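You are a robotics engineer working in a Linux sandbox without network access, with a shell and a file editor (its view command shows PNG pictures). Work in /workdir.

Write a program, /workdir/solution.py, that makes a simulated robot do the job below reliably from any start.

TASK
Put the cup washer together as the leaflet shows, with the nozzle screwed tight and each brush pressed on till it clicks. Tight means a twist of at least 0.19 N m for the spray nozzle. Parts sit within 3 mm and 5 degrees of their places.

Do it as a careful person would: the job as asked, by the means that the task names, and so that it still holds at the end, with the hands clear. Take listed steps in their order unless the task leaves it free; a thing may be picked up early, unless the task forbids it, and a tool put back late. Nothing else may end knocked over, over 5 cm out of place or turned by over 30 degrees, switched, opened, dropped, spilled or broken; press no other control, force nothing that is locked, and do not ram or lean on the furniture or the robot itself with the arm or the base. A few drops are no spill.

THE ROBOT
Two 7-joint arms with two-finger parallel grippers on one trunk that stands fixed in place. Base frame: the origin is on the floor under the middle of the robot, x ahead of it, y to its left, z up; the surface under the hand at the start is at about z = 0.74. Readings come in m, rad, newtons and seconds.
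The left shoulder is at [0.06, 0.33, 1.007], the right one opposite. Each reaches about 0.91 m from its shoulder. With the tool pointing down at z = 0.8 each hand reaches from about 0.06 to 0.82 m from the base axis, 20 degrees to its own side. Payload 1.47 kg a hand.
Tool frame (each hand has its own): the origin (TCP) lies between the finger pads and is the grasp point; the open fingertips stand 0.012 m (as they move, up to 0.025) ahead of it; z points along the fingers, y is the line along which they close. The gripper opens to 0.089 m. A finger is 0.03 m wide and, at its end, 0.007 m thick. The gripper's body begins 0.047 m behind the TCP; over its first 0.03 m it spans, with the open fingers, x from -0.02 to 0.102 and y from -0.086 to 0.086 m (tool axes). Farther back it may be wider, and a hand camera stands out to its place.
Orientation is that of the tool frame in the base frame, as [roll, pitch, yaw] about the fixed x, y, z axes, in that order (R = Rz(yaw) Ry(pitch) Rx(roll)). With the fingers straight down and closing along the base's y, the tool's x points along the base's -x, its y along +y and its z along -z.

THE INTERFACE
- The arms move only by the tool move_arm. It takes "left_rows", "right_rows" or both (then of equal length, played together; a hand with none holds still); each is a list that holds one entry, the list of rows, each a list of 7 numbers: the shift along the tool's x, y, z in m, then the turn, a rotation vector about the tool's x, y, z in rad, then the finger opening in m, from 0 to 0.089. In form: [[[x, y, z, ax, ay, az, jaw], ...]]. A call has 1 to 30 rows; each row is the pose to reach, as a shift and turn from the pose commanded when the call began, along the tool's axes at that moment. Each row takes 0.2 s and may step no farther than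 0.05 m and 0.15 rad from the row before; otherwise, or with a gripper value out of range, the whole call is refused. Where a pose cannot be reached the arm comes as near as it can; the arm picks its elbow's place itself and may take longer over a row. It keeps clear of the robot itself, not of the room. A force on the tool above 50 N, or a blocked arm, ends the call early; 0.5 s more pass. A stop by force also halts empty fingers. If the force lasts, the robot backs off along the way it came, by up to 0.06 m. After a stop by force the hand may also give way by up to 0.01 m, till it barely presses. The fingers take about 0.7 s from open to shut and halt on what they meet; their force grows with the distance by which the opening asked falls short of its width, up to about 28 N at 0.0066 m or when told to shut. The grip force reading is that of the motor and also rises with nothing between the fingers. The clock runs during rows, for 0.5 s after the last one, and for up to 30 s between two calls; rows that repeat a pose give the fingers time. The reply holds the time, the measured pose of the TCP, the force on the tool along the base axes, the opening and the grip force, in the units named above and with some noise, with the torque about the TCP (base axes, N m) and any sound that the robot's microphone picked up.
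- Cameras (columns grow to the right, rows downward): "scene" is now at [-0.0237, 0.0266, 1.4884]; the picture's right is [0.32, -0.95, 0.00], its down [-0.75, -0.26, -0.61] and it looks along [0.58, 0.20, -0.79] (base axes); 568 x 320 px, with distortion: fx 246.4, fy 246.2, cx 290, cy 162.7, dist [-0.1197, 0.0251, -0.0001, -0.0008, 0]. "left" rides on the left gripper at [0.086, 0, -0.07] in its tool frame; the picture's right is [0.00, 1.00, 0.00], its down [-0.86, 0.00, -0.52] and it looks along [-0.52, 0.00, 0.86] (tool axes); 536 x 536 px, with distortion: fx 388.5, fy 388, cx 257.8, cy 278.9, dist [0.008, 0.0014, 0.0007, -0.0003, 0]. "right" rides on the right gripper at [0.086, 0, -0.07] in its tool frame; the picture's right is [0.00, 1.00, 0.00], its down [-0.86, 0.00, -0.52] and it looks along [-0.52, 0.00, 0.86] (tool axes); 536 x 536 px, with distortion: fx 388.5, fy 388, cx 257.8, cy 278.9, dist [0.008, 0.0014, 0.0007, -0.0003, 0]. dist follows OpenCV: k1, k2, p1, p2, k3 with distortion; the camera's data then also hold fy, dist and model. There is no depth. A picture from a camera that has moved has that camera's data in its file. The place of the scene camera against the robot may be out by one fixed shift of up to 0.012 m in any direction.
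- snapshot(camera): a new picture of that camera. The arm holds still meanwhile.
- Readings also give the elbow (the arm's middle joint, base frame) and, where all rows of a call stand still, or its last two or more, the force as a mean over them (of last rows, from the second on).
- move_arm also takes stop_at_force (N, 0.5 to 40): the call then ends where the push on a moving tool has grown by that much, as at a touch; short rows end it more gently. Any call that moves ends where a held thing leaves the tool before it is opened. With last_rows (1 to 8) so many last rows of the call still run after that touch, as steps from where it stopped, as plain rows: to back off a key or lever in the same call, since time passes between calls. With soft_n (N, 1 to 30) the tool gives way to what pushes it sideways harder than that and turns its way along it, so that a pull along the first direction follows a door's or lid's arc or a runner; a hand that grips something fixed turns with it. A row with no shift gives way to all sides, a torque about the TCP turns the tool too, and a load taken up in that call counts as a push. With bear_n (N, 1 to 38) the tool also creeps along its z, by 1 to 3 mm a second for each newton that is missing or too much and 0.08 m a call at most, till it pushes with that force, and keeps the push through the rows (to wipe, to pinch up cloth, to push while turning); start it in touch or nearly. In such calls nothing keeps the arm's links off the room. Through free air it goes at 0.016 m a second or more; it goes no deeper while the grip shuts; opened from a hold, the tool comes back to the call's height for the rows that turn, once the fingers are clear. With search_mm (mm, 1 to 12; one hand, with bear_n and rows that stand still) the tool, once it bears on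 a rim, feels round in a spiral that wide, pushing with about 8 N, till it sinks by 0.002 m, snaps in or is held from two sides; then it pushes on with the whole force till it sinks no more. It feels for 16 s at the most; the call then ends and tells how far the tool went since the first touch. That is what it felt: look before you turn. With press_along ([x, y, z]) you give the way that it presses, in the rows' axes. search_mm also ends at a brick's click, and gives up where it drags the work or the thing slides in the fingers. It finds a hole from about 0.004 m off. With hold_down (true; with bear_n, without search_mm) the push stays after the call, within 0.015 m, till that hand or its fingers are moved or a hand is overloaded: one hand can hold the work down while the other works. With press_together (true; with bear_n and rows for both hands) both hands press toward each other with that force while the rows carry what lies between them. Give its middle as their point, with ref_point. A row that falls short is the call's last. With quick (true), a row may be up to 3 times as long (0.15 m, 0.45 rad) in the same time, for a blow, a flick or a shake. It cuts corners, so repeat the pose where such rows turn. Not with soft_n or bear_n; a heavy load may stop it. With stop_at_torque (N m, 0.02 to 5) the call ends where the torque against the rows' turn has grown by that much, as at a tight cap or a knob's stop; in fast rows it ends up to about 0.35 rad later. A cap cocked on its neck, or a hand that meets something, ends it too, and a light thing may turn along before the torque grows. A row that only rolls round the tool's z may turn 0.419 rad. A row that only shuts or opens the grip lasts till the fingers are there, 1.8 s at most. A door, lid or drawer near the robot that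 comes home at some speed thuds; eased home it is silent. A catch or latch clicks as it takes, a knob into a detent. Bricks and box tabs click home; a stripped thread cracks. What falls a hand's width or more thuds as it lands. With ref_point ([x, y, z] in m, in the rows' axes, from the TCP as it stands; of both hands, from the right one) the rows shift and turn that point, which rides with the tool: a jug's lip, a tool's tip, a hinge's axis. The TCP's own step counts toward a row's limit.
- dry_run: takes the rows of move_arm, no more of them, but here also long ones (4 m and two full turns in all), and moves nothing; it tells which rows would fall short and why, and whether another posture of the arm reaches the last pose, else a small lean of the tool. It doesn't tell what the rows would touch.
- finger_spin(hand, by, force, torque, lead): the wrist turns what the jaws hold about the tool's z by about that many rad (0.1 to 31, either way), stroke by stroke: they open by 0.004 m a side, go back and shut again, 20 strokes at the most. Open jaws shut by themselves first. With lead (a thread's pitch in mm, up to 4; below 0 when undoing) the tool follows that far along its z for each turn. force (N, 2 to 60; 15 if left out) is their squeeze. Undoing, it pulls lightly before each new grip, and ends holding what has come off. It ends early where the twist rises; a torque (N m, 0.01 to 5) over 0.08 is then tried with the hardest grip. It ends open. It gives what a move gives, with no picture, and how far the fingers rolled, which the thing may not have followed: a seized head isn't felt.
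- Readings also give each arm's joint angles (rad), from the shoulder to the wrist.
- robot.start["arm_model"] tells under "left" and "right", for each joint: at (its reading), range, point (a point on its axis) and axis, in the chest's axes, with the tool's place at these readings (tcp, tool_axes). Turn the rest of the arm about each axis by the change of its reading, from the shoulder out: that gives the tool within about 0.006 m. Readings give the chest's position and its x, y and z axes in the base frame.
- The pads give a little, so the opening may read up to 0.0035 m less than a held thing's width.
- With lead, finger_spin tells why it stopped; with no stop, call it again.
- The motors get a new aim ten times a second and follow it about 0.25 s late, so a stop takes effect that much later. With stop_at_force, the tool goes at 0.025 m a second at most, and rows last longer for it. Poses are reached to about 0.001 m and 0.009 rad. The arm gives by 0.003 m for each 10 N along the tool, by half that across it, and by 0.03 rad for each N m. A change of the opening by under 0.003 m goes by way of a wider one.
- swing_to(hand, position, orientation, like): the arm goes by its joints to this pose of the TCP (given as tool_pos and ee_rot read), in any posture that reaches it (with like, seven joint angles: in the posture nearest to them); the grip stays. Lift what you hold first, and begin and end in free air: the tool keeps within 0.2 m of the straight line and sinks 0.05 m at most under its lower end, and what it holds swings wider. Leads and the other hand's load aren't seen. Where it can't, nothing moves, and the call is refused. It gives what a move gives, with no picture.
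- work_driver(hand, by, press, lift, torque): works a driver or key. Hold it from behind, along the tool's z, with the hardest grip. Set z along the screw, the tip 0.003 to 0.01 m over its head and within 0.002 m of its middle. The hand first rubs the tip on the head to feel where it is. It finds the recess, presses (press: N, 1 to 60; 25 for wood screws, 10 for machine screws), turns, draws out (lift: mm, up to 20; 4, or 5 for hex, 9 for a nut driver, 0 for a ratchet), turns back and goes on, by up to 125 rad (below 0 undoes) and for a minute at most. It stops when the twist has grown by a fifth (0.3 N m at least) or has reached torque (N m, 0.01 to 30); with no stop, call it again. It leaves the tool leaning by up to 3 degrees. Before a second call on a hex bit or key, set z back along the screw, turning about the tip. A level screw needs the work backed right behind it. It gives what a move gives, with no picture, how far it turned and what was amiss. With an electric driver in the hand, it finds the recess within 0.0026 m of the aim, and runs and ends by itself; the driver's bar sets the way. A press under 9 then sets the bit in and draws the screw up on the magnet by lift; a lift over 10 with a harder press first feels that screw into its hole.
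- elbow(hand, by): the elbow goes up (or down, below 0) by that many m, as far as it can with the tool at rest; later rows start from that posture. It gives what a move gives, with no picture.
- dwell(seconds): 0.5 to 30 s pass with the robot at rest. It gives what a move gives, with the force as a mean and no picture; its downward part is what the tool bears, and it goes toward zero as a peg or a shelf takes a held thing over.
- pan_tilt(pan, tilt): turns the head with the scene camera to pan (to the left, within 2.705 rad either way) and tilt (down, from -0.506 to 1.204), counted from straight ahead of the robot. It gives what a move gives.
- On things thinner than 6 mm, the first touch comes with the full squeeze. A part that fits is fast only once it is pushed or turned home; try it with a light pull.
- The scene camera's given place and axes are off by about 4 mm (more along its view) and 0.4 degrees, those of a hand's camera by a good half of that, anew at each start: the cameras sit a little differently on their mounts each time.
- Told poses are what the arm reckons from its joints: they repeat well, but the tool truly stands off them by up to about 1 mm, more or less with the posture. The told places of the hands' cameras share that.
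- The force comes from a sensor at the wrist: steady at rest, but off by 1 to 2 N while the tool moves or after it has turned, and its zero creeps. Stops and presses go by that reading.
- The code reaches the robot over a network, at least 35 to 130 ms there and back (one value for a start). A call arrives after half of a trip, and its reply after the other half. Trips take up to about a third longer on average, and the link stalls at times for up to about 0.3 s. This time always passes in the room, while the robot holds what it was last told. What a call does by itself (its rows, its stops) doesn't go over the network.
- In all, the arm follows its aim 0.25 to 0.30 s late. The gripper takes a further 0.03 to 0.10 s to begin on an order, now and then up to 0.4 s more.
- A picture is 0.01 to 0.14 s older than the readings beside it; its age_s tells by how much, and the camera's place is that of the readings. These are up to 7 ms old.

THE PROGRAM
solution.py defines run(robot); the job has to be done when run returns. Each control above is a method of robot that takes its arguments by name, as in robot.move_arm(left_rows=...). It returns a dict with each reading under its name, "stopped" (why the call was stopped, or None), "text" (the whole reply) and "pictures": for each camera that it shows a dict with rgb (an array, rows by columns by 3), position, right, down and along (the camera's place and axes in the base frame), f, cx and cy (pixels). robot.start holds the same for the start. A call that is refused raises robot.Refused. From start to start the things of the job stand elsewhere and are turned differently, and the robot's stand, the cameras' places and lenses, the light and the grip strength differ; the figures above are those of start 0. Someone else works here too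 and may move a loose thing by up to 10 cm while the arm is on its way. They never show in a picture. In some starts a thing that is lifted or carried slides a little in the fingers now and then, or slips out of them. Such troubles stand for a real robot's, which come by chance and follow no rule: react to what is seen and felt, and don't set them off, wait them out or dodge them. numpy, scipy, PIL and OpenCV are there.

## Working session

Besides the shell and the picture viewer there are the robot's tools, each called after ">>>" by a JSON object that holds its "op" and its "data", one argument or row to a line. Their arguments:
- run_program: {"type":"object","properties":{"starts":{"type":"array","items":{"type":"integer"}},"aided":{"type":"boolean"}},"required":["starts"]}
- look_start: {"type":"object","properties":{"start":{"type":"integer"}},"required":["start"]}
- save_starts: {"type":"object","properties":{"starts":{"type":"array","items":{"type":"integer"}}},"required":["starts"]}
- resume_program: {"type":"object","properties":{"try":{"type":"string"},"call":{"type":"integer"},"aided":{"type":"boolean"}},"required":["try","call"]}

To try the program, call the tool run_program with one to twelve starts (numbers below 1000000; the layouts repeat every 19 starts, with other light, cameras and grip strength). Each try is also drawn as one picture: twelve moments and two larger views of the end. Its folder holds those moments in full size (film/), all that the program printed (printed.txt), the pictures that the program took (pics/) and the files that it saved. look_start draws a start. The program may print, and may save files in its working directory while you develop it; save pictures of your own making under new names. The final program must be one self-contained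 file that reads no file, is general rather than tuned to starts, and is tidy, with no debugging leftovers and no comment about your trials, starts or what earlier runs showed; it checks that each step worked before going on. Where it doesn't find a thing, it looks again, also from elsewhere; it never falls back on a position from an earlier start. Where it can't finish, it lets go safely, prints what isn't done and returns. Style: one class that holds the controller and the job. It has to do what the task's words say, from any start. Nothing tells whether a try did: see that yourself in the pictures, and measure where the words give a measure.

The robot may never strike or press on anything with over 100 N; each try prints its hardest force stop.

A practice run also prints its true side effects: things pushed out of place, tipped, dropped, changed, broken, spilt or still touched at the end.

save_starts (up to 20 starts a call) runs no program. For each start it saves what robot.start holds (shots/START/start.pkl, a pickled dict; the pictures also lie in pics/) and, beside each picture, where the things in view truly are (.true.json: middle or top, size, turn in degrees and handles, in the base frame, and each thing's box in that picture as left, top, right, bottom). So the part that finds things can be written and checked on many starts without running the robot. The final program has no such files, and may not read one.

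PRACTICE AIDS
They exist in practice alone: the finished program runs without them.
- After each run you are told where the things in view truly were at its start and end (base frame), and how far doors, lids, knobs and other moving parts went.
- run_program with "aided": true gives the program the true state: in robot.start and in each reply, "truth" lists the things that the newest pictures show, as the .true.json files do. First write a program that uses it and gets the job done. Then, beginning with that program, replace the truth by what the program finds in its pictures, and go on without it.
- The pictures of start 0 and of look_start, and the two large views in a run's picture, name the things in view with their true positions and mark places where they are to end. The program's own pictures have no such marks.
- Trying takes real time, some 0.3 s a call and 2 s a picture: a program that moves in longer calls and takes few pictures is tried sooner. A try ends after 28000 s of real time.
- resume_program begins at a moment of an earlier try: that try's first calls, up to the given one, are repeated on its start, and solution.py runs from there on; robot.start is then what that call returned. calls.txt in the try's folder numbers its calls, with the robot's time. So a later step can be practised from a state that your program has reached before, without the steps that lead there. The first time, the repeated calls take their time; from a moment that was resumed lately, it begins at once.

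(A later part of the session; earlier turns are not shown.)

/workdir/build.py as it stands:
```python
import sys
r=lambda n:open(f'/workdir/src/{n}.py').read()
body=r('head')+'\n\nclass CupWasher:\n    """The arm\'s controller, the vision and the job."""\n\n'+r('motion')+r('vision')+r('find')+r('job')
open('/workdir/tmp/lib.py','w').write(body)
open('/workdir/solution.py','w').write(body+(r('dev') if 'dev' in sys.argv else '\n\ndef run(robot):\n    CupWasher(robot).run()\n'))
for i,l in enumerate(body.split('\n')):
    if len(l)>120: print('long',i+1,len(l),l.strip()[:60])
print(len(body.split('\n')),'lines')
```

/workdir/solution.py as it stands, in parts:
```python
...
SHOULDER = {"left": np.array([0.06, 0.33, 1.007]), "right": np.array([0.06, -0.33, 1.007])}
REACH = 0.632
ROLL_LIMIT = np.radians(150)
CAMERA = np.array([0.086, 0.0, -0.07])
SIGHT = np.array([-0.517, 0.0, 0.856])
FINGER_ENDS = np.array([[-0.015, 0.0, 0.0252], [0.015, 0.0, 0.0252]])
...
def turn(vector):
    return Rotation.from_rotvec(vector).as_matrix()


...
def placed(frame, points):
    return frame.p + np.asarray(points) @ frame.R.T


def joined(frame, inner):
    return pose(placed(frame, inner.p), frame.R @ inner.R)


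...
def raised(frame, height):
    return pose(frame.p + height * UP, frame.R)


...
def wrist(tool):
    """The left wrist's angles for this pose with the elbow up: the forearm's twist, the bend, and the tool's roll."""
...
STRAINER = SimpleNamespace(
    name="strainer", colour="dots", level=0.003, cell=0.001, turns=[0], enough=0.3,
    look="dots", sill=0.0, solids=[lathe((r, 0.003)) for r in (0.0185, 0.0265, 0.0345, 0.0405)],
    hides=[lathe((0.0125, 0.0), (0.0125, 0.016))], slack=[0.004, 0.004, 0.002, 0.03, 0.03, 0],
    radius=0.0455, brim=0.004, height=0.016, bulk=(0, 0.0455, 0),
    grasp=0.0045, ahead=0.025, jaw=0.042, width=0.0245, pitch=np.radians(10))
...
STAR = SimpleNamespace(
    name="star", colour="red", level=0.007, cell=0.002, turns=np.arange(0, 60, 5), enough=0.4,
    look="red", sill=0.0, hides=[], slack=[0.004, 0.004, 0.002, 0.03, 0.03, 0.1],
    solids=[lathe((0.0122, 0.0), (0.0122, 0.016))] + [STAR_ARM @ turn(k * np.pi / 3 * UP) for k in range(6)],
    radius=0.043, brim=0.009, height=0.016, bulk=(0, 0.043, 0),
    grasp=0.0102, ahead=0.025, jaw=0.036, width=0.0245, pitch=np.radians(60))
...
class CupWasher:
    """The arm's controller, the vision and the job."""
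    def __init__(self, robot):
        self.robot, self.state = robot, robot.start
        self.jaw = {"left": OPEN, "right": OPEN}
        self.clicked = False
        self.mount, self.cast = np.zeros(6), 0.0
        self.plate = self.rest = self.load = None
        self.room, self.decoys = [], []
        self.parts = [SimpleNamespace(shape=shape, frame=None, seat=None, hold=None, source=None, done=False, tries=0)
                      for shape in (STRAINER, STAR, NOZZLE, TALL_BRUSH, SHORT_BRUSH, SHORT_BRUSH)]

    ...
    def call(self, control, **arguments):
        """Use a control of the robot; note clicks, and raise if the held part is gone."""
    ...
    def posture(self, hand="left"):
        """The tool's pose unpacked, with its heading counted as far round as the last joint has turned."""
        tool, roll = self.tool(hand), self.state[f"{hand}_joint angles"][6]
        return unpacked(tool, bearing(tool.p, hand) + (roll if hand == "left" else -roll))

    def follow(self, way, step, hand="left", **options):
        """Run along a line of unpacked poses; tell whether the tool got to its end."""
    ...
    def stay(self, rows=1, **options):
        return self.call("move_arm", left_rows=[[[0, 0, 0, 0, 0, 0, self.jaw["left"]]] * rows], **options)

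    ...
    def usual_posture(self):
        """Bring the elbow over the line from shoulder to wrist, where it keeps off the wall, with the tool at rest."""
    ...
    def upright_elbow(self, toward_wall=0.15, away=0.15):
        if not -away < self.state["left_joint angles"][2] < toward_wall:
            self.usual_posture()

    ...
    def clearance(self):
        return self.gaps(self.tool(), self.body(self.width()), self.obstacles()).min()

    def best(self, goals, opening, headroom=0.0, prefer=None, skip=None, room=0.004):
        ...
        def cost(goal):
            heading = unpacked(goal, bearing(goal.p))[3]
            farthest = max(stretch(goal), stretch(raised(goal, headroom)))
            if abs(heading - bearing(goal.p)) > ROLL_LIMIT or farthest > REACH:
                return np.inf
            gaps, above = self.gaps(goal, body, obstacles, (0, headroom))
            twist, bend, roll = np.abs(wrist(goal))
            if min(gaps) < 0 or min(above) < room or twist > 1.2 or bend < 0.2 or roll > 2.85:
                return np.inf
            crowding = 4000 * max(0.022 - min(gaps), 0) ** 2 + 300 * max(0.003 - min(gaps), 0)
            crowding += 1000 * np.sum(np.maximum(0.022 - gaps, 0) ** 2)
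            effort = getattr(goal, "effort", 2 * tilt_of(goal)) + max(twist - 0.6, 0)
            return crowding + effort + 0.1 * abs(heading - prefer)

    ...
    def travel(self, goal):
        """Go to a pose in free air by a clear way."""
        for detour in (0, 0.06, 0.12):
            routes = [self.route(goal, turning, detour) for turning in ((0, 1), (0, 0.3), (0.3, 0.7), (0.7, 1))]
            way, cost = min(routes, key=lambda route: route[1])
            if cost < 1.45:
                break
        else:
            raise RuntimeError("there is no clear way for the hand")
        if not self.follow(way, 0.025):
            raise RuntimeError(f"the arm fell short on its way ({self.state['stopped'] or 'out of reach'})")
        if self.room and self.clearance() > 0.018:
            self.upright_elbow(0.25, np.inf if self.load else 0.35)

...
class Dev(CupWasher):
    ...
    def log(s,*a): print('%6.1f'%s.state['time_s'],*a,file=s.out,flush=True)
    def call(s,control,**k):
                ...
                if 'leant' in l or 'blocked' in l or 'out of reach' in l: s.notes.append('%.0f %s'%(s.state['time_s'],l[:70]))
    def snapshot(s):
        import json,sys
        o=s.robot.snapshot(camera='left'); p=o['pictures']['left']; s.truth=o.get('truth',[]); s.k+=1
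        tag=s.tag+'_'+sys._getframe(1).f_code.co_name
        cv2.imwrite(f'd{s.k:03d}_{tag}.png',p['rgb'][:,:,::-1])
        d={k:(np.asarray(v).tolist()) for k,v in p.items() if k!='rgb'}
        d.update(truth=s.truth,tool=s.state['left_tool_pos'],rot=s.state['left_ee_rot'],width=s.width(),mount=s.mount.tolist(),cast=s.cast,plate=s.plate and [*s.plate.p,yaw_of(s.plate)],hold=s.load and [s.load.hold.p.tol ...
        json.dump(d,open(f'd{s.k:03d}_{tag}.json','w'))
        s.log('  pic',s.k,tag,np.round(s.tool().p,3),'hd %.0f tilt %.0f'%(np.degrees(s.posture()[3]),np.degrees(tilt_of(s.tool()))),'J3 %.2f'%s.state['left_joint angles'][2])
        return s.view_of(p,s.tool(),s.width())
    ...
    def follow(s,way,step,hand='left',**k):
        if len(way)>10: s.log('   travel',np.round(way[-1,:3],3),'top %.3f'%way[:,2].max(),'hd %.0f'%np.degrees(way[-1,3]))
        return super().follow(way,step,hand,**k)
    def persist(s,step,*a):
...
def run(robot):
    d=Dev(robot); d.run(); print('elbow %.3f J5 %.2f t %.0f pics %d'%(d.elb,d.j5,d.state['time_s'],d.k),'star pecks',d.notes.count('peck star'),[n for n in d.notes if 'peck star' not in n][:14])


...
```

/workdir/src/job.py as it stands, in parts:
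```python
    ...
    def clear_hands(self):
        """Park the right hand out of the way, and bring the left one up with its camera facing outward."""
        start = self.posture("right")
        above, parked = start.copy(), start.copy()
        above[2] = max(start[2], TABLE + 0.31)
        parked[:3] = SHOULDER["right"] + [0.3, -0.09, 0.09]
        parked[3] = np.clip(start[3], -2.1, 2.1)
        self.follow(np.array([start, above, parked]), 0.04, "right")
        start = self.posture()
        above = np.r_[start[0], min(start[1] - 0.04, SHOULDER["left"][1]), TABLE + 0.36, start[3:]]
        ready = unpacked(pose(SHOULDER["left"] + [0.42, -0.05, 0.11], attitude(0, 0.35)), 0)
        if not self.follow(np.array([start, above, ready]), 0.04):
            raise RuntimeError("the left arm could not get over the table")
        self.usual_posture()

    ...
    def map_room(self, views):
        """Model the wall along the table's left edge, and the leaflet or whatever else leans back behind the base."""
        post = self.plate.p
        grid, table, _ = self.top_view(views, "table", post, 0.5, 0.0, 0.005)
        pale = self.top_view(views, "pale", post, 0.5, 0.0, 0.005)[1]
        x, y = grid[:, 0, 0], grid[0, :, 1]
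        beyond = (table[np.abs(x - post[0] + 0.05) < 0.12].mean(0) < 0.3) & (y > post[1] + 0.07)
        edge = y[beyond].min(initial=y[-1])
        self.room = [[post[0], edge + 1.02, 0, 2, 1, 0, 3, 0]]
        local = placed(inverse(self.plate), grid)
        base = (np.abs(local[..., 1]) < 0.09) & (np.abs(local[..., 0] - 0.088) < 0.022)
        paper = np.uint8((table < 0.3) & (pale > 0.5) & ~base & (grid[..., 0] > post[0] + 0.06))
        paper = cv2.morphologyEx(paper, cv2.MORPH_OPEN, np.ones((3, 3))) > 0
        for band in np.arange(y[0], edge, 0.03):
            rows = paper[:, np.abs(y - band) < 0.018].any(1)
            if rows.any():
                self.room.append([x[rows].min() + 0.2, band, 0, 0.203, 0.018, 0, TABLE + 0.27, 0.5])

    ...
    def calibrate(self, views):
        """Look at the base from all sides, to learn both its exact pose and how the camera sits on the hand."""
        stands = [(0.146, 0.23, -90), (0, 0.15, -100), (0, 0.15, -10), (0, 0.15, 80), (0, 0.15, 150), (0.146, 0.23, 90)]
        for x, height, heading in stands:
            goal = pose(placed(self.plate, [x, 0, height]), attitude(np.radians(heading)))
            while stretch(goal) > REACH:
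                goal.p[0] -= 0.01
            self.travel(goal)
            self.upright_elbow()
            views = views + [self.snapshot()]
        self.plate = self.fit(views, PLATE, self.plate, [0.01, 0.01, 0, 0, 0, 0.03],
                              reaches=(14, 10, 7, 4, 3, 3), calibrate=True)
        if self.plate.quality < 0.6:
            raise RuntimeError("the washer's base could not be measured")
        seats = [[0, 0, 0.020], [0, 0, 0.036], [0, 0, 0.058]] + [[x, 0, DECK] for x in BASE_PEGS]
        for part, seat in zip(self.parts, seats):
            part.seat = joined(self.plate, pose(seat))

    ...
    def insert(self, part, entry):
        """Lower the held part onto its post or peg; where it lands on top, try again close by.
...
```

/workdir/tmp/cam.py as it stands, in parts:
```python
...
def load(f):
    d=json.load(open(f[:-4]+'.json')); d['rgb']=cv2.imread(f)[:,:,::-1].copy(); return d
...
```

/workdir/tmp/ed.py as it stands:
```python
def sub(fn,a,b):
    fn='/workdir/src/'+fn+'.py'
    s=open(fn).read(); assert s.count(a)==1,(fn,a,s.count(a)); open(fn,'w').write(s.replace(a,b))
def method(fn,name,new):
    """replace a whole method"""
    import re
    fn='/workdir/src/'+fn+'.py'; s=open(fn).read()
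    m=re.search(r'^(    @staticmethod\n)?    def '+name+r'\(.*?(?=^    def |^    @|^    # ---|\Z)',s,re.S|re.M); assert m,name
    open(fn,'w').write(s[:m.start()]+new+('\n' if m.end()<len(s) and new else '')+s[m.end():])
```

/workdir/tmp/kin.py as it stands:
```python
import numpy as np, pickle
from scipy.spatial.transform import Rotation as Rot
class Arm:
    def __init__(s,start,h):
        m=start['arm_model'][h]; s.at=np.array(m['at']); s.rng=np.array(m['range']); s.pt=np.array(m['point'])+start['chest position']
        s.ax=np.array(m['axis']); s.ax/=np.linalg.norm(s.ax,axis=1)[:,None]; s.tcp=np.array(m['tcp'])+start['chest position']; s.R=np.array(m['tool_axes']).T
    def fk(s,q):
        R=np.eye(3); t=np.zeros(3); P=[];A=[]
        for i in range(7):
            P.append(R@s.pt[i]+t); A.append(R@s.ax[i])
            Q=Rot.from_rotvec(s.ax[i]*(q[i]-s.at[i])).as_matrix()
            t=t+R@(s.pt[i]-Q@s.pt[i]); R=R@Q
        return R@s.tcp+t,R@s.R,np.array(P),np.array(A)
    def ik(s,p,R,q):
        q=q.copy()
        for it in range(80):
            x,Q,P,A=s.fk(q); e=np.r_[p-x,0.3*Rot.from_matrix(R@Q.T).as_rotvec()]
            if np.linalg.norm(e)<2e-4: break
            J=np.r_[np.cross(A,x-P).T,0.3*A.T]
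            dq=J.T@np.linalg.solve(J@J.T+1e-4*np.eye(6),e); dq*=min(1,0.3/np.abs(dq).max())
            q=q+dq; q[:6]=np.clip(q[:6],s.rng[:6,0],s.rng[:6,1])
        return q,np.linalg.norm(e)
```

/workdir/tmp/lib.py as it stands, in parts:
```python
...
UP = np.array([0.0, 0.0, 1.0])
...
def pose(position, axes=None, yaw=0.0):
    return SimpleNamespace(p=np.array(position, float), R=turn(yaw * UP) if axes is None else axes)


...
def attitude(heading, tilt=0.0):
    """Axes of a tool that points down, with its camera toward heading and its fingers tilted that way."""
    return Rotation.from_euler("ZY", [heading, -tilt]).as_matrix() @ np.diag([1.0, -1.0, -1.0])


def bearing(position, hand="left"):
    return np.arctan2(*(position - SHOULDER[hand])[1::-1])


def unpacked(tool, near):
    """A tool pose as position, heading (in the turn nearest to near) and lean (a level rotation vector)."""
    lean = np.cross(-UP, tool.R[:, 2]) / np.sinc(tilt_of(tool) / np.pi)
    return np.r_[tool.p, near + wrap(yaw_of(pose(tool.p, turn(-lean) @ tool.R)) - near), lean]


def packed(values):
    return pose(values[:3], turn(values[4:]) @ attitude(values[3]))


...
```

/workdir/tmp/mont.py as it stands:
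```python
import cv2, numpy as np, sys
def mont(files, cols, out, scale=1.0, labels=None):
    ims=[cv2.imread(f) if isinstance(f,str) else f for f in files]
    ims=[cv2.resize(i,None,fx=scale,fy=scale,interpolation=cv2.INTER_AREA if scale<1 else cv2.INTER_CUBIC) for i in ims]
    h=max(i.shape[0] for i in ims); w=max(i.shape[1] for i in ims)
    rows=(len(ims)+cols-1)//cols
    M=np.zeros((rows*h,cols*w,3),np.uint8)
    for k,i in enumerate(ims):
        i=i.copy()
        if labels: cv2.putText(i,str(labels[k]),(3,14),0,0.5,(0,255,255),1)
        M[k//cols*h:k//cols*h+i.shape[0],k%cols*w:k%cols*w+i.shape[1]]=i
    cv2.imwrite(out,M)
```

```bash
cd /workdir && head -c 1500 runs/020_start5/calls.txt; echo; awk 'NR>=108 && NR<=118' runs/020_start5/calls.txt | cut -c1-200; grep -E "release" runs/020_start*/log.txt | cut -c1-220 | grep -v "T0 tool hd .* tilt -\?[0-2] F"
```

```text
1 2.8 s move_arm
2 6.2 s move_arm
3 9.6 s move_arm
4 10.8 s swing_to
5 11.8 s move_arm
6 11.9 s snapshot
7 13.8 s move_arm
8 13.9 s snapshot
9 17.5 s move_arm
10 17.6 s snapshot
11 26.1 s move_arm
12 27.4 s swing_to
13 27.5 s snapshot
14 30.3 s move_arm
15 30.4 s snapshot
16 34.5 s move_arm
17 35.6 s swing_to
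18 35.7 s snapshot
19 39.7 s move_arm
20 40.7 s swing_to
21 40.8 s snapshot
22 44.1 s move_arm
23 45.0 s swing_to
24 45.1 s snapshot
25 48.3 s move_arm
26 49.4 s swing_to
27 49.5 s snapshot
28 51.6 s move_arm
29 56.0 s move_arm
30 56.1 s snapshot
31 57.7 s move_arm
32 57.8 s snapshot
33 59.0 s move_arm
34 61.2 s move_arm
35 62.5 s move_arm
36 64.5 s move_arm
37 65.6 s move_arm
38 67.4 s move_arm
39 68.4 s move_arm
40 70.4 s move_arm
41 70.5 s snapshot
42 72.2 s move_arm
43 72.2 s snapshot
44 73.5 s move_arm
45 75.7 s move_arm
46 77.0 s move_arm
47 79.0 s move_arm
48 79.1 s snapshot
49 82.8 s move_arm
50 83.9 s move_arm
51 84.0 s snapshot
52 85.1 s move_arm
53 91.2 s move_arm
54 92.6 s move_arm
55 94.4 s move_arm
56 94.5 s snapshot
57 95.7 s move_arm
58 98.6 s move_arm
59 98.7 s snapshot
60 100.3 s move_arm
61 100.4 s snapshot
62 101.7 s move_arm
63 103.9 s move_arm
64 105.1 s move_arm
65 107.2 s move_arm
66 107.2 s snapshot
67 110.5 s move_arm
68 111.5 s move_arm
69 111.6 s snapshot
70 112.7 s move_arm
71 117.2 s move_arm
72 118.6 s move_arm
73 120.5 s move_arm
74 120.6 s snapshot
75 122.1 s move_arm
76 128.1 s move_arm
77 129.4 s swing_to
78 129.5 s snapshot
79 131.1 s 
108 186.2 s move_arm
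109 191.1 s move_arm
110 194.6 s move_arm
111 196.2 s move_arm
112 197.9 s move_arm
113 199.2 s move_arm
114 200.9 s move_arm
115 202.2 s move_arm
116 203.7 s move_arm
117 205.5 s move_arm
118 208.1 s move_arm
runs/020_start1/log.txt: 288.2    release nozzle [-0.1506 -0.0002  0.0145] T78 tool hd -140 tilt 13 F [-0.2, 0.1, -0.4] J [0.255, 0.072, -0.257, 2.604, 0.267, 0.667, -2.679]
runs/020_start1/log.txt: 343.2    release nozzle [-0.15   -0.0003  0.0169] T40 tool hd 100 tilt 20 F [0.1, 0.2, -0.3] J [0.307, 0.059, -0.028, 2.63, -0.513, 0.682, 2.466]
runs/020_start10/log.txt: 185.4    release nozzle [-0.1504  0.0006  0.019 ] T40 tool hd 120 tilt 46 F [0.3, 0.2, 0.2] J [0.773, 0.709, -0.489, 1.847, -0.215, 1.281, 2.517]
runs/020_start13/log.txt: 232.4    release nozzle [-1.493e-01 -1.000e-04  1.310e-02] T88 tool hd 100 tilt 17 F [-0.1, -0.3, 0.4] J [0.204, 0.234, -0.283, 2.393, -0.408, 0.592, 2.018]
runs/020_start13/log.txt: 282.2    release nozzle [-0.1503  0.0002  0.0172] T28 tool hd 120 tilt 40 F [0.2, -0.3, -0.5] J [0.211, 0.51, -0.098, 2.033, -0.56, 1.131, 2.59]
runs/020_start16/log.txt: 175.1    release nozzle [-0.149   0.      0.0197] T40 tool hd 120 tilt 32 F [0.3, 0.2, 0.0] J [0.326, 0.59, -0.396, 1.93, -0.337, 0.962, 2.292]
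runs/020_start17/log.txt: 198.7    release nozzle [-0.1492 -0.0003  0.0134] T88 tool hd 40 tilt 12 F [0.0, -0.1, -0.4] J [0.452, 0.152, -0.463, 2.621, -0.276, 0.236, 0.963]
runs/020_start17/log.txt: 250.4    release nozzle [-0.1499  0.0003  0.0179] T28 tool hd 120 tilt 39 F [0.2, 0.0, 0.0] J [0.681, 0.576, -0.503, 2.023, -0.267, 1.087, 2.463]
runs/020_start5/log.txt: 197.9    release nozzle [-0.1501 -0.0004  0.0175] T40 tool hd 0 tilt 17 F [-0.1, 0.4, -0.5] J [0.433, 0.016, -0.504, 2.859, -0.695, -0.037, 0.628]
```

```bash
cd /workdir/tmp && cat > t35.py <<'E'
from vt import *
from kin import Arm
np.set_printoptions(precision=3)
st=pickle.load(open(glob.glob('/workdir/shots/*/start.pkl')[0],'rb'))
A=Arm(st,'left')
def go(q,goal,wr=0.3,n=30,show=6):
    x,Q,_,_=A.fk(q); a=pose(x,Q); v0=unpacked(a,bearing(x)+q[6]); v=unpacked(goal,bearing(goal.p))
    for i,s in enumerate(np.linspace(0,1,n+1)[1:]):
        t=packed(v0+(v-v0)*s)
        for it in range(5):
            x,Q,P,Ax=A.fk(q); e=np.r_[t.p-x,wr*Rotation.from_matrix(t.R@Q.T).as_rotvec()]
            J=np.r_[np.cross(Ax,x-P).T,wr*Ax.T]
            q=q+J.T@np.linalg.solve(J@J.T+1e-5*np.eye(6),e)
        if i%show==show-1: print('  ',x,q,'elbow',P[3])
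    return q
for q,g in [([0.773,0.709,-0.489,1.847,-0.215,1.281,2.517],pose([0.445,0.356,0.929],attitude(np.radians(120)))),
            ([0.433,0.016,-0.504,2.859,-0.695,-0.037,0.628],None),([0.307,0.059,-0.028,2.63,-0.513,0.682,2.466],pose([0.366,0.36,0.927],attitude(np.radians(100))))]:
    q=np.array(q); x,Q,P,_=A.fk(q); print(x,P[3]); q=go(q,pose(x+0.08*UP,Q),show=15)
    if g: go(q,g)
print(st['left_elbow'],A.fk(np.array(st['left_joint angles']))[2][3])
E
python t35.py
```

```text
[0.483 0.292 0.768] [0.239 0.19  1.199]
   [0.483 0.292 0.808] [ 0.794  0.625 -0.512  1.85  -0.24   1.356  2.5  ] elbow [0.225 0.199 1.218]
   [0.483 0.292 0.848] [ 0.813  0.55  -0.533  1.837 -0.266  1.438  2.482] elbow [0.211 0.209 1.233]
   [0.475 0.304 0.864] [ 0.803  0.364 -0.56   1.99  -0.271  1.314  2.46 ] elbow [0.182 0.244 1.265]
   [0.468 0.317 0.88 ] [ 0.783  0.183 -0.591  2.121 -0.276  1.208  2.425] elbow [0.149 0.283 1.287]
   [0.46  0.33  0.897] [ 0.754  0.008 -0.624  2.233 -0.276  1.12   2.375] elbow [0.114 0.322 1.3  ]
   [0.453 0.343 0.913] [ 0.717 -0.157 -0.661  2.324 -0.265  1.05   2.307] elbow [0.078 0.358 1.303]
   [0.445 0.356 0.929] [ 0.68  -0.312 -0.708  2.397 -0.24   0.998  2.222] elbow [0.041 0.389 1.298]
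[0.413 0.302 0.771] [0.117 0.332 1.299]
   [0.413 0.302 0.811] [ 0.471 -0.201 -0.506  2.876 -0.561  0.168  0.5  ] elbow [0.06  0.359 1.303]
   [0.413 0.302 0.851] [ 0.489 -0.382 -0.493  2.856 -0.523  0.37   0.465] elbow [0.013 0.383 1.296]
[0.379 0.288 0.77 ] [0.127 0.31  1.296]
   [0.379 0.288 0.81 ] [ 0.316 -0.069 -0.019  2.622 -0.442  0.808  2.389] elbow [0.091 0.321 1.303]
   [0.379 0.288 0.85 ] [ 0.327 -0.177 -0.015  2.593 -0.392  0.938  2.329] elbow [0.061 0.331 1.305]
   [0.377 0.303 0.866] [ 0.308 -0.271 -0.068  2.629 -0.346  0.933  2.22 ] elbow [0.035 0.342 1.303]
   [0.374 0.317 0.881] [ 0.291 -0.357 -0.128  2.651 -0.303  0.942  2.111] elbow [0.011 0.352 1.3  ]
   [0.371 0.331 0.896] [ 0.277 -0.433 -0.192  2.661 -0.264  0.965  2.007] elbow [-0.01   0.361  1.295]
   [0.369 0.346 0.912] [ 0.263 -0.499 -0.259  2.657 -0.229  0.997  1.909] elbow [-0.029  0.368  1.289]
   [0.366 0.36  0.927] [ 0.25  -0.552 -0.326  2.641 -0.196  1.037  1.816] elbow [-0.043  0.374  1.283]
[0.0021, 0.27, 1.2929] [0.002 0.27  1.293]
```

```bash
cd /workdir && python - <<'E'
import sys; sys.path.insert(0,'tmp')
from ed import *
sub('head','ROLL_LIMIT = np.radians(150)\n','ROLL_LIMIT = np.radians(150)\nELBOW_ROOM = 0.153\n')
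sub('motion','        self.room, self.decoys = [], []\n','        self.room, self.decoys, self.wall = [], [], SHOULDER["left"][1] + 0.17\n')
method('motion','usual_posture','''    def arm(self, joints):
        """The left arm at these joint angles: the tool's pose, and each joint's place and axis."""
        model = self.robot.start["arm_model"]["left"]
        frame, places, axes = pose(self.state["chest position"]), [], []
        for angle, point, axis in zip(joints - np.array(model["at"]), model["point"], np.array(model["axis"])):
            places.append(placed(frame, point))
            axes.append(frame.R @ axis)
            frame = joined(frame, pose(point - turn(angle * axis) @ point, turn(angle * axis)))
        return joined(frame, pose(model["tcp"], np.transpose(model["tool_axes"]))), np.array(places), np.array(axes)

    def solve(self, joints, goal, rounds=2, first=0):
        """The least change of the joints, from the given first one on, that takes the tool to goal."""
        joints = np.array(joints, float)
        for _ in range(rounds):
            tool, places, axes = self.arm(joints)
            miss = np.r_[goal.p - tool.p, 0.3 * Rotation.from_matrix(goal.R @ tool.R.T).as_rotvec()]
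            slopes = np.c_[np.cross(axes, tool.p - places), 0.3 * axes][first:]
            change = slopes @ np.linalg.solve(slopes.T @ slopes + 1e-5 * np.eye(6), miss)
            joints[first:] += change / max(1.0, 3 * np.abs(change).max())
        return joints

    def swivelled(self, offset=0.0):
        """Joint angles for the tool's present pose, with the shoulder turned by offset from where the elbow is up."""
        tool, joints = self.tool(), self.state["left_joint angles"]
        upright = -bearing(tool.p - 0.2467 * tool.R[:, 2])
        return self.solve([upright + offset, joints[1], -offset, joints[3], *wrist(tool)], tool, 12, 1)

    def swing(self, joints):
        """Bring the arm into this posture with the tool at rest, in steps so that the tool does not stray."""
        now, position, orientation = (self.state[f"left_{name}"] for name in ("joint angles", "tool_pos", "ee_rot"))
        for like in np.linspace(now, joints, 2 + int(abs(joints[0] - now[0]) / 0.5))[1:]:
            self.call("swing_to", hand="left", position=list(position), orientation=list(orientation),
                      like=like.tolist())
''')
method('motion','upright_elbow','''    def place_elbow(self, ahead, play):
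        """Swivel the elbow so that it keeps off the wall along the poses ahead; tell whether it will.

        The arm is left as it is if that will do, unless its upper arm is twisted by more than play.
        """
        now, options = np.array(self.state["left_joint angles"]), []
        for offset in (None, 0, 0.3, -0.3, 0.6, -0.6, 0.9, -0.9)[int(abs(now[2]) > play):]:
            joints = start = now if offset is None else self.swivelled(offset)
            if np.linalg.norm(self.arm(start)[0].p - self.tool().p) < 0.01:
                farthest = -np.inf
                for tool in ahead:
                    joints = self.solve(joints, tool)
                    farthest = max(farthest, self.arm(joints)[1][3, 1])
                options.append((max(farthest + ELBOW_ROOM - self.wall, 0), start))
                if not options[-1][0]:
                    break
        excess, joints = min(options, key=lambda option: option[0], default=(0, now))
        if np.abs(joints - now).max() > 0.1:
            self.swing(joints)
        return not excess

    def settle_elbow(self, play=0.15):
        """Make the arm ready for work straight below and above the tool."""
        self.place_elbow([raised(self.tool(), height) for height in (0, -0.04, -0.08, -0.03, 0.02)], play)

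    def sweep(self, way):
        """Follow a way through free air, in pieces if the elbow cannot keep off the wall in one."""
        if not self.place_elbow([packed(values) for values in way[::2]], 1.2) and len(way) > 6:
            return self.sweep(way[:len(way) // 2 + 1]) and self.sweep(way[len(way) // 2:])
        return self.follow(way, 0.025)
''')
sub('motion','        if not self.follow(way, 0.025):\n            raise RuntimeError(f"the arm fell','        if not self.sweep(way):\n            raise RuntimeError(f"the arm fell')
sub('motion','''        if self.room and self.clearance() > 0.018:
            self.upright_elbow(0.25, np.inf if self.load else 0.35)''','''        if self.clearance() > 0.008:
            self.settle_elbow(1.2 if self.load else 0.35)''')
sub('motion','+ max(twist - 0.6, 0)','+ max(twist - 0.6, 0) + 2 * max(0.4 - bend, 0)')
s=open('src/job.py').read()
s=s.replace('self.upright_elbow()','self.settle_elbow()').replace('self.usual_posture()','self.swing(self.swivelled())')
open('src/job.py','w').write(s)
sub('job','''        self.room = [[post[0], edge + 1.02, 0, 2, 1, 0, 3, 0]]''','''        self.wall = edge + 0.02
        self.room = [[post[0], self.wall + 1, 0, 2, 1, 0, 3, 0]]''')
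sub('dev',"    def snapshot(s):","""    def swing(s,j):
        a=np.round(s.state['left_joint angles'],2); super().swing(j); s.log('   swing',a,'->',np.round(j,2),'got',np.round(s.state['left_joint angles'],2),'elbow %.3f'%(s.wall-s.state['left_elbow'][1])); s.sw=getattr(s,'sw',0)+1
    def snapshot(s):""")
sub('dev',"""        return super().follow(way,step,hand,**k)""","""        r=super().follow(way,step,hand,**k)
        if len(way)>3: s.log('     elbow %.3f'%(s.wall-s.state['left_elbow'][1]),np.round(s.state['left_joint angles'],2))
        return r""")
sub('dev',"'star pecks',","'swings',d.sw,'star pecks',")
E
python build.py dev; grep -n "settle_elbow\|swivelled" solution.py; python - <<'E'
import pickle,glob
st=pickle.load(open(glob.glob('/workdir/shots/*/start.pkl')[0],'rb')); print([k for k in st]); print(st['arm_model']['left'].keys())
E
cat tmp/exp4.py >> solution.py
```

```text
1313 lines
294:    def swivelled(self, offset=0.0):
314:            joints = start = now if offset is None else self.swivelled(offset)
328:    def settle_elbow(self, play=0.15):
453:            self.settle_elbow(1.2 if self.load else 0.35)
756:        self.swing(self.swivelled())
820:            self.settle_elbow()
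1205:            self.swing(self.swivelled())
1216:        self.settle_elbow()
1258:        self.settle_elbow()
['stopped', 'text', 'time_s', 'left_tool_pos', 'left_ee_rot', 'left_force', 'left_torque', 'left_gripper_width', 'left_grip_force', 'left_joint angles', 'left_elbow', 'right_tool_pos', 'right_ee_rot', 'right_force', 'right_torque', 'right_gripper_width', 'right_grip_force', 'right_joint angles', 'right_elbow', 'chest position', 'chest axes', 'head pan, tilt', 'pictures', 'arm_model']
dict_keys(['at', 'range', 'point', 'axis', 'slides', 'tcp', 'tool_axes'])
```

```bash
cd /workdir && python - <<'E'
import sys; sys.path.insert(0,'tmp')
from ed import *
sub('motion','pose(self.state["chest position"])','pose(self.robot.start["chest position"])')
sub('motion','''            self.call("swing_to", hand="left", position=list(position), orientation=list(orientation),
                      like=like.tolist())
''','''            try:
                self.call("swing_to", hand="left", position=list(position), orientation=list(orientation),
                          like=like.tolist())
            except self.robot.Refused:
                self.call("elbow", hand="left", by=0.02)
''')
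E
python build.py dev; cat tmp/exp4.py >> solution.py; cd tmp; cat > t36.py <<'E'
from vt import *
import time
st=pickle.load(open(glob.glob('/workdir/shots/*/start.pkl')[0],'rb'))
w=CupWasher(SimpleNamespace(start=st)); w.wall=0.503
def setq(q):
    t=w.arm(np.array(q))[0]; w.state=dict(st); w.state.update({'left_joint angles':list(q),'left_tool_pos':t.p,'left_ee_rot':Rotation.from_matrix(t.R).as_euler('xyz')})
def swing(j): print(' swing',np.round(w.state['left_joint angles'],2),'->',j); setq(j)
w.swing=swing
for q,g in [([0.773,0.709,-0.489,1.847,-0.215,1.281,2.517],pose([0.445,0.356,0.929],attitude(np.radians(120)))),
            ([0.433,0.016,-0.504,2.859,-0.695,-0.037,0.628],pose([0.413,0.302,0.85],attitude(0,0.3))),([0.307,0.059,-0.028,2.63,-0.513,0.682,2.466],pose([0.366,0.36,0.927],attitude(np.radians(100)))),
            ([0.3,-0.2,-0.31,2.3,0,1,0],pose([0.38,0.292,0.827],attitude(np.radians(-142))))]:
    setq(q); t0=time.time(); way=np.linspace(w.posture(),unpacked(g,0),41); print(w.place_elbow([packed(v) for v in way[::2]],1.2),time.time()-t0)
E
python t36.py
```

```text
1316 lines
 swing [ 0.77  0.71 -0.49  1.85 -0.22  1.28  2.52] -> [ 0.36  0.64 -0.01  1.83 -0.48  1.37  2.72]
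True 0.06555891036987305
 swing [ 0.43  0.02 -0.5   2.86 -0.7  -0.04  0.63] -> [-0.2   0.02  0.11  2.85 -0.79 -0.03  0.71]
True 0.12096023559570312
 swing [ 0.31  0.06 -0.03  2.63 -0.51  0.68  2.47] -> [ 0.06  0.06  0.22  2.63 -0.53  0.69  2.48]
True 0.14125967025756836
 swing [ 0.3  -0.2  -0.31  2.3   0.    1.    0.  ] -> [-0.03 -0.19  0.01  2.3   0.07  1.   -0.06]
True 0.06527113914489746
```

>>> {"op": "run_program", "data": {
  "starts": [1,5,10,15,4,14],
  "aided": true
}}

```text
start 1: the program ran to its end; ended at 581 s after 276 calls; force stops 0; side effects: none; picture: runs/021_start1/film.png
truly, at the start (base frame, m): round strainer middle [0.32, 0.387, 0.748], turned -104.0 degrees; rinser star middle [0.362, 0.165, 0.748], turned 48.0 degrees; spray nozzle middle [0.435, 0.387, 0.751], turned 95.0 degrees; short brush middle [0.433, 0.014, 0.818], turned 57.0 degrees; tall brush middle [0.581, -0.082, 0.836], turned 57.0 degrees; short brush middle [0.507, -0.034, 0.818], turned 57.0 degrees; brush rest middle [0.507, -0.034, 0.755], turned -123.0 degrees; red line plug middle [0.55, -0.233, 0.748], turned -18.0 degrees; blue line plug middle [0.604, -0.233, 0.748], turned -18.0 degrees; cup washer leaflet middle [0.801, 0.247, 0.873], turned -90.0 degrees; yellow line plug middle [0.658, -0.233, 0.748], turned -18.0 degrees
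truly, at the end (base frame, m): round strainer middle [0.525, 0.303, 0.768], turned -104.0 degrees; rinser star middle [0.525, 0.303, 0.784], turned 32.0 degrees; spray nozzle middle [0.525, 0.303, 0.803], turned 28.0 degrees; short brush middle [0.433, 0.014, 0.818], turned 57.0 degrees; tall brush middle [0.581, -0.082, 0.836], turned 57.0 degrees; short brush middle [0.507, -0.034, 0.818], turned 57.0 degrees; red line plug middle [0.55, -0.233, 0.748], turned -18.0 degrees; brush rest middle [0.507, -0.034, 0.755], turned -123.0 degrees
DROP left2 45
Setback: the nozzle slipped out of the fingers.
The cup washer is put together.
elbow 0.153 J5 0.66 t 581 pics 54 swings 15 star pecks 4 ['T129', 'T128', 'T87', 'T0', 'peck nozzle', 'peck nozzle', 'peck nozzle']

start 5: the program ran to its end; ended at 378 s after 161 calls; force stops 0; side effects: none; picture: runs/021_start5/film.png
truly, at the start (base frame, m): round strainer middle [0.348, 0.4, 0.748], turned 38.0 degrees; rinser star middle [0.401, 0.263, 0.748], turned -6.0 degrees; spray nozzle middle [0.65, -0.12, 0.751], turned -45.0 degrees; short brush middle [0.471, 0.004, 0.818], turned 94.0 degrees; tall brush middle [0.646, 0.015, 0.836], turned 94.0 degrees; short brush middle [0.559, 0.009, 0.818], turned 94.0 degrees; brush rest middle [0.559, 0.009, 0.755], turned -86.0 degrees; red line plug middle [0.6, -0.233, 0.748], turned -18.0 degrees; cup washer leaflet middle [0.814, 0.191, 0.873], turned -94.0 degrees
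truly, at the end (base frame, m): round strainer middle [0.575, 0.303, 0.768], turned 35.0 degrees; rinser star middle [0.574, 0.304, 0.784], turned -30.0 degrees; spray nozzle middle [0.575, 0.303, 0.803], turned -79.0 degrees; short brush middle [0.471, 0.004, 0.818], turned 94.0 degrees; tall brush middle [0.646, 0.015, 0.836], turned 94.0 degrees; short brush middle [0.559, 0.009, 0.818], turned 94.0 degrees; brush rest middle [0.559, 0.009, 0.755], turned -86.0 degrees; cup washer leaflet middle [0.814, 0.191, 0.873], turned -94.0 degrees
DROP right 35
Setback: the nozzle slipped out of the fingers.
The cup washer is put together.
elbow 0.158 J5 0.71 t 378 pics 34 swings 9 star pecks 0 ['T0']

start 10: the program ran to its end; ended at 519 s after 230 calls; force stops 0; side effects: none; picture: runs/021_start10/film.png
truly, at the start (base frame, m): round strainer middle [0.474, 0.403, 0.748], turned -56.0 degrees; rinser star middle [0.443, 0.203, 0.748], turned -36.0 degrees; spray nozzle middle [0.689, 0.011, 0.751], turned 34.0 degrees; short brush middle [0.41, 0.011, 0.818], turned 90.0 degrees; tall brush middle [0.586, 0.011, 0.836], turned 90.0 degrees; short brush middle [0.498, 0.011, 0.818], turned 90.0 degrees; brush rest middle [0.498, 0.011, 0.755], turned -90.0 degrees; red line plug middle [0.65, -0.233, 0.748], turned -18.0 degrees; blue line plug middle [0.704, -0.233, 0.748], turned -18.0 degrees
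truly, at the end (base frame, m): round strainer middle [0.625, 0.303, 0.768], turned -56.0 degrees; rinser star middle [0.625, 0.304, 0.784], turned -30.0 degrees; spray nozzle middle [0.625, 0.303, 0.803], turned 32.0 degrees; short brush middle [0.41, 0.011, 0.818], turned 90.0 degrees; tall brush middle [0.586, 0.011, 0.836], turned 90.0 degrees; short brush middle [0.498, 0.011, 0.818], turned 90.0 degrees; brush rest middle [0.498, 0.011, 0.755], turned -90.0 degrees; cup washer leaflet middle [0.875, 0.221, 0.873], turned -95.0 degrees
DROP left2 45
Setback: the nozzle slipped out of the fingers.
Setback: the fingers met something beside the nozzle.
The cup washer is put together.
elbow 0.155 J5 0.85 t 519 pics 50 swings 16 star pecks 0 ['T85', 'T86', 'T87', 'T0']

start 15: the program ran to its end; ended at 418 s after 186 calls; force stops 0; side effects: none; picture: runs/021_start15/film.png
truly, at the start (base frame, m): round strainer middle [0.462, 0.385, 0.748], turned 111.0 degrees; rinser star middle [0.5, 0.209, 0.748], turned 30.0 degrees; spray nozzle middle [0.398, 0.156, 0.751], turned -165.0 degrees; short brush middle [0.475, 0.015, 0.818], turned 63.0 degrees; tall brush middle [0.632, -0.066, 0.836], turned 63.0 degrees; short brush middle [0.553, -0.026, 0.818], turned 63.0 degrees; red line plug middle [0.65, -0.233, 0.748], turned -18.0 degrees
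truly, at the end (base frame, m): round strainer middle [0.626, 0.303, 0.768], turned 111.0 degrees; rinser star middle [0.626, 0.303, 0.784], turned 30.0 degrees; spray nozzle middle [0.625, 0.303, 0.803], turned -5.0 degrees; short brush middle [0.475, 0.015, 0.818], turned 63.0 degrees; tall brush middle [0.632, -0.066, 0.836], turned 63.0 degrees; short brush middle [0.553, -0.026, 0.818], turned 63.0 degrees; brush rest middle [0.553, -0.026, 0.755], turned -117.0 degrees; cup washer leaflet middle [0.878, 0.187, 0.873], turned -97.0 degrees
DROP right 45
Setback: the nozzle slipped out of the fingers.
The cup washer is put together.
elbow 0.161 J5 0.85 t 418 pics 40 swings 11 star pecks 0 ['T79', 'T0']

start 4: the program ran to its end; ended at 491 s after 232 calls; force stops 0; side effects: none; picture: runs/021_start4/film.png
truly, at the start (base frame, m): round strainer middle [0.519, 0.304, 0.748], turned -73.0 degrees; rinser star middle [0.494, 0.147, 0.748], turned 5.0 degrees; spray nozzle middle [0.578, 0.116, 0.751], turned 20.0 degrees; short brush middle [0.477, -0.063, 0.818], turned 101.0 degrees; tall brush middle [0.649, -0.029, 0.836], turned 101.0 degrees; short brush middle [0.563, -0.046, 0.818], turned 101.0 degrees; brush rest middle [0.563, -0.046, 0.755], turned -79.0 degrees
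truly, at the end (base frame, m): round strainer middle [0.675, 0.303, 0.768], turned -73.0 degrees; rinser star middle [0.675, 0.304, 0.784], turned -30.0 degrees; spray nozzle middle [0.675, 0.303, 0.803], turned 38.0 degrees; short brush middle [0.477, -0.063, 0.818], turned 101.0 degrees; tall brush middle [0.649, -0.029, 0.836], turned 101.0 degrees; short brush middle [0.563, -0.046, 0.818], turned 101.0 degrees; cup washer leaflet middle [0.86, 0.211, 0.873], turned -94.0 degrees; brush rest middle [0.563, -0.046, 0.755], turned -79.0 degrees
DROP basin 35
Setback: the nozzle slipped out of the fingers.
The cup washer is put together.
elbow 0.153 J5 0.35 t 491 pics 51 swings 15 star pecks 0 ['T0', 'T0', 'T0']

start 14: the program ran to its end; ended at 604 s after 285 calls; force stops 0; side effects: none; picture: runs/021_start14/film.png
truly, at the start (base frame, m): round strainer middle [0.481, 0.41, 0.748], turned -113.0 degrees; rinser star middle [0.45, 0.209, 0.748], turned 60.0 degrees; spray nozzle middle [0.571, 0.19, 0.751], turned -154.0 degrees; short brush middle [0.55, 0.007, 0.818], turned 76.0 degrees; tall brush middle [0.721, -0.035, 0.836], turned 76.0 degrees; short brush middle [0.635, -0.014, 0.818], turned 76.0 degrees
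truly, at the end (base frame, m): round strainer middle [0.675, 0.353, 0.768], turned -110.0 degrees; rinser star middle [0.675, 0.353, 0.784], turned 150.0 degrees; spray nozzle middle [0.675, 0.353, 0.803], turned 125.0 degrees; short brush middle [0.55, 0.007, 0.818], turned 76.0 degrees; tall brush middle [0.721, -0.035, 0.836], turned 76.0 degrees; short brush middle [0.635, -0.014, 0.818], turned 76.0 degrees
Setback: the strainer slipped out of the fingers.
Setback: the nozzle slipped out of the fingers.
DROP basin 25
Setback: the nozzle slipped out of the fingers.
The cup washer is put together.
elbow 0.176 J5 0.78 t 604 pics 65 swings 15 star pecks 0 ['T0', 'T128', 'T87', 'T0']
```

```bash
cd /workdir && grep -h "inserted .*brush" runs/01[348]*/log.txt | sed 's/.*brush \[//; s/\].*//' | awk '{printf "%s ", $3} END{print ""}'; grep -h "finger_spin" runs/021_start4/log.txt | tail -3 | cut -c1-520; grep -h -A3 "rose to the torque" runs/021_start1/log.txt | cut -c1-520
cat > tmp/exp5.py <<'E'


class Exp(Dev):
    dropped=()
    def sweep(s,way):
        part=s.load
        if part and part.shape in (STRAINER,STAR) and part.shape.name not in s.dropped:
            s.dropped+=(part.shape.name,)
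            rng=np.random.default_rng(int(abs(s.plate.p[0])*1e7)%100000+len(s.dropped))
            d=np.linalg.norm(way[:,:2]-s.plate.p[:2],axis=1); want=rng.uniform(0.005,0.11); k=max(2,int(np.argmin(abs(d-want))))
            s.follow(way[:k+1],0.025)
            print('DROP',part.shape.name,'%.3f %.3f'%(d[k],way[k,2])); s.log('DROP')
            s.robot.move_arm(left_rows=[[[0,0,0,0,0,0,0.04]]*4])
            s.robot.move_arm(left_rows=[[[0,0,0,0,0,0,0.0]]])
            s.stay()
        return super().sweep(way)
    def press_on(s,part): pass
    def screw_on(s,part): pass


_run=run
def run(robot):
    global Dev
    Dev=Exp; _run(robot)
E
python build.py dev; cat tmp/exp5.py >> solution.py
```

```text
5.9 0.1 0. 2.3 0.2 0.7 -0.1 -0.2 -0.3 0.7 0.8 0.8 0.4 0.2 1. 1.2 0.3 1. -0.1 1.6 1.1 0.9 0. -0.4 0.9 1. 1.1 0.7 0.2 0.1 -0.1 -0.1 -0. 28.8 17.7 0. 0. 0.3 -0. 0. 0.2 -0.2 0.1 0. 0.2 0.3 -0.1 -0. 
 451.1   ! finger_spin ['fingers rolled: 2.007', 'strokes: 2'] [0.6753 0.3026 0.8216] w 0.038 tq -0.01
 464.1   ! finger_spin ['fingers rolled: 2.007', 'strokes: 2'] [0.6754 0.3026 0.8219] w 0.038 tq 0.0
 484.4   ! finger_spin ['fingers rolled: 1.379', 'strokes: 3', 'stopped: the twist at the wrist rose to the torque asked for'] [0.6749 0.3023 0.822 ] w 0.0373 tq 0.0
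 573.2   ! finger_spin ['fingers rolled: 1.361', 'strokes: 3', 'stopped: the twist at the wrist rose to the torque asked for'] [0.5253 0.3018 0.8223] w 0.0372 tq 0.0
 575.7   pic 53 nozzle_screw_on [0.525 0.302 0.882] hd 61 tilt 0 J3 -0.08
 575.7      meas [-0.2  0.2  0. ] q1.00
 575.7 STEP press_on tall
1316 lines
```

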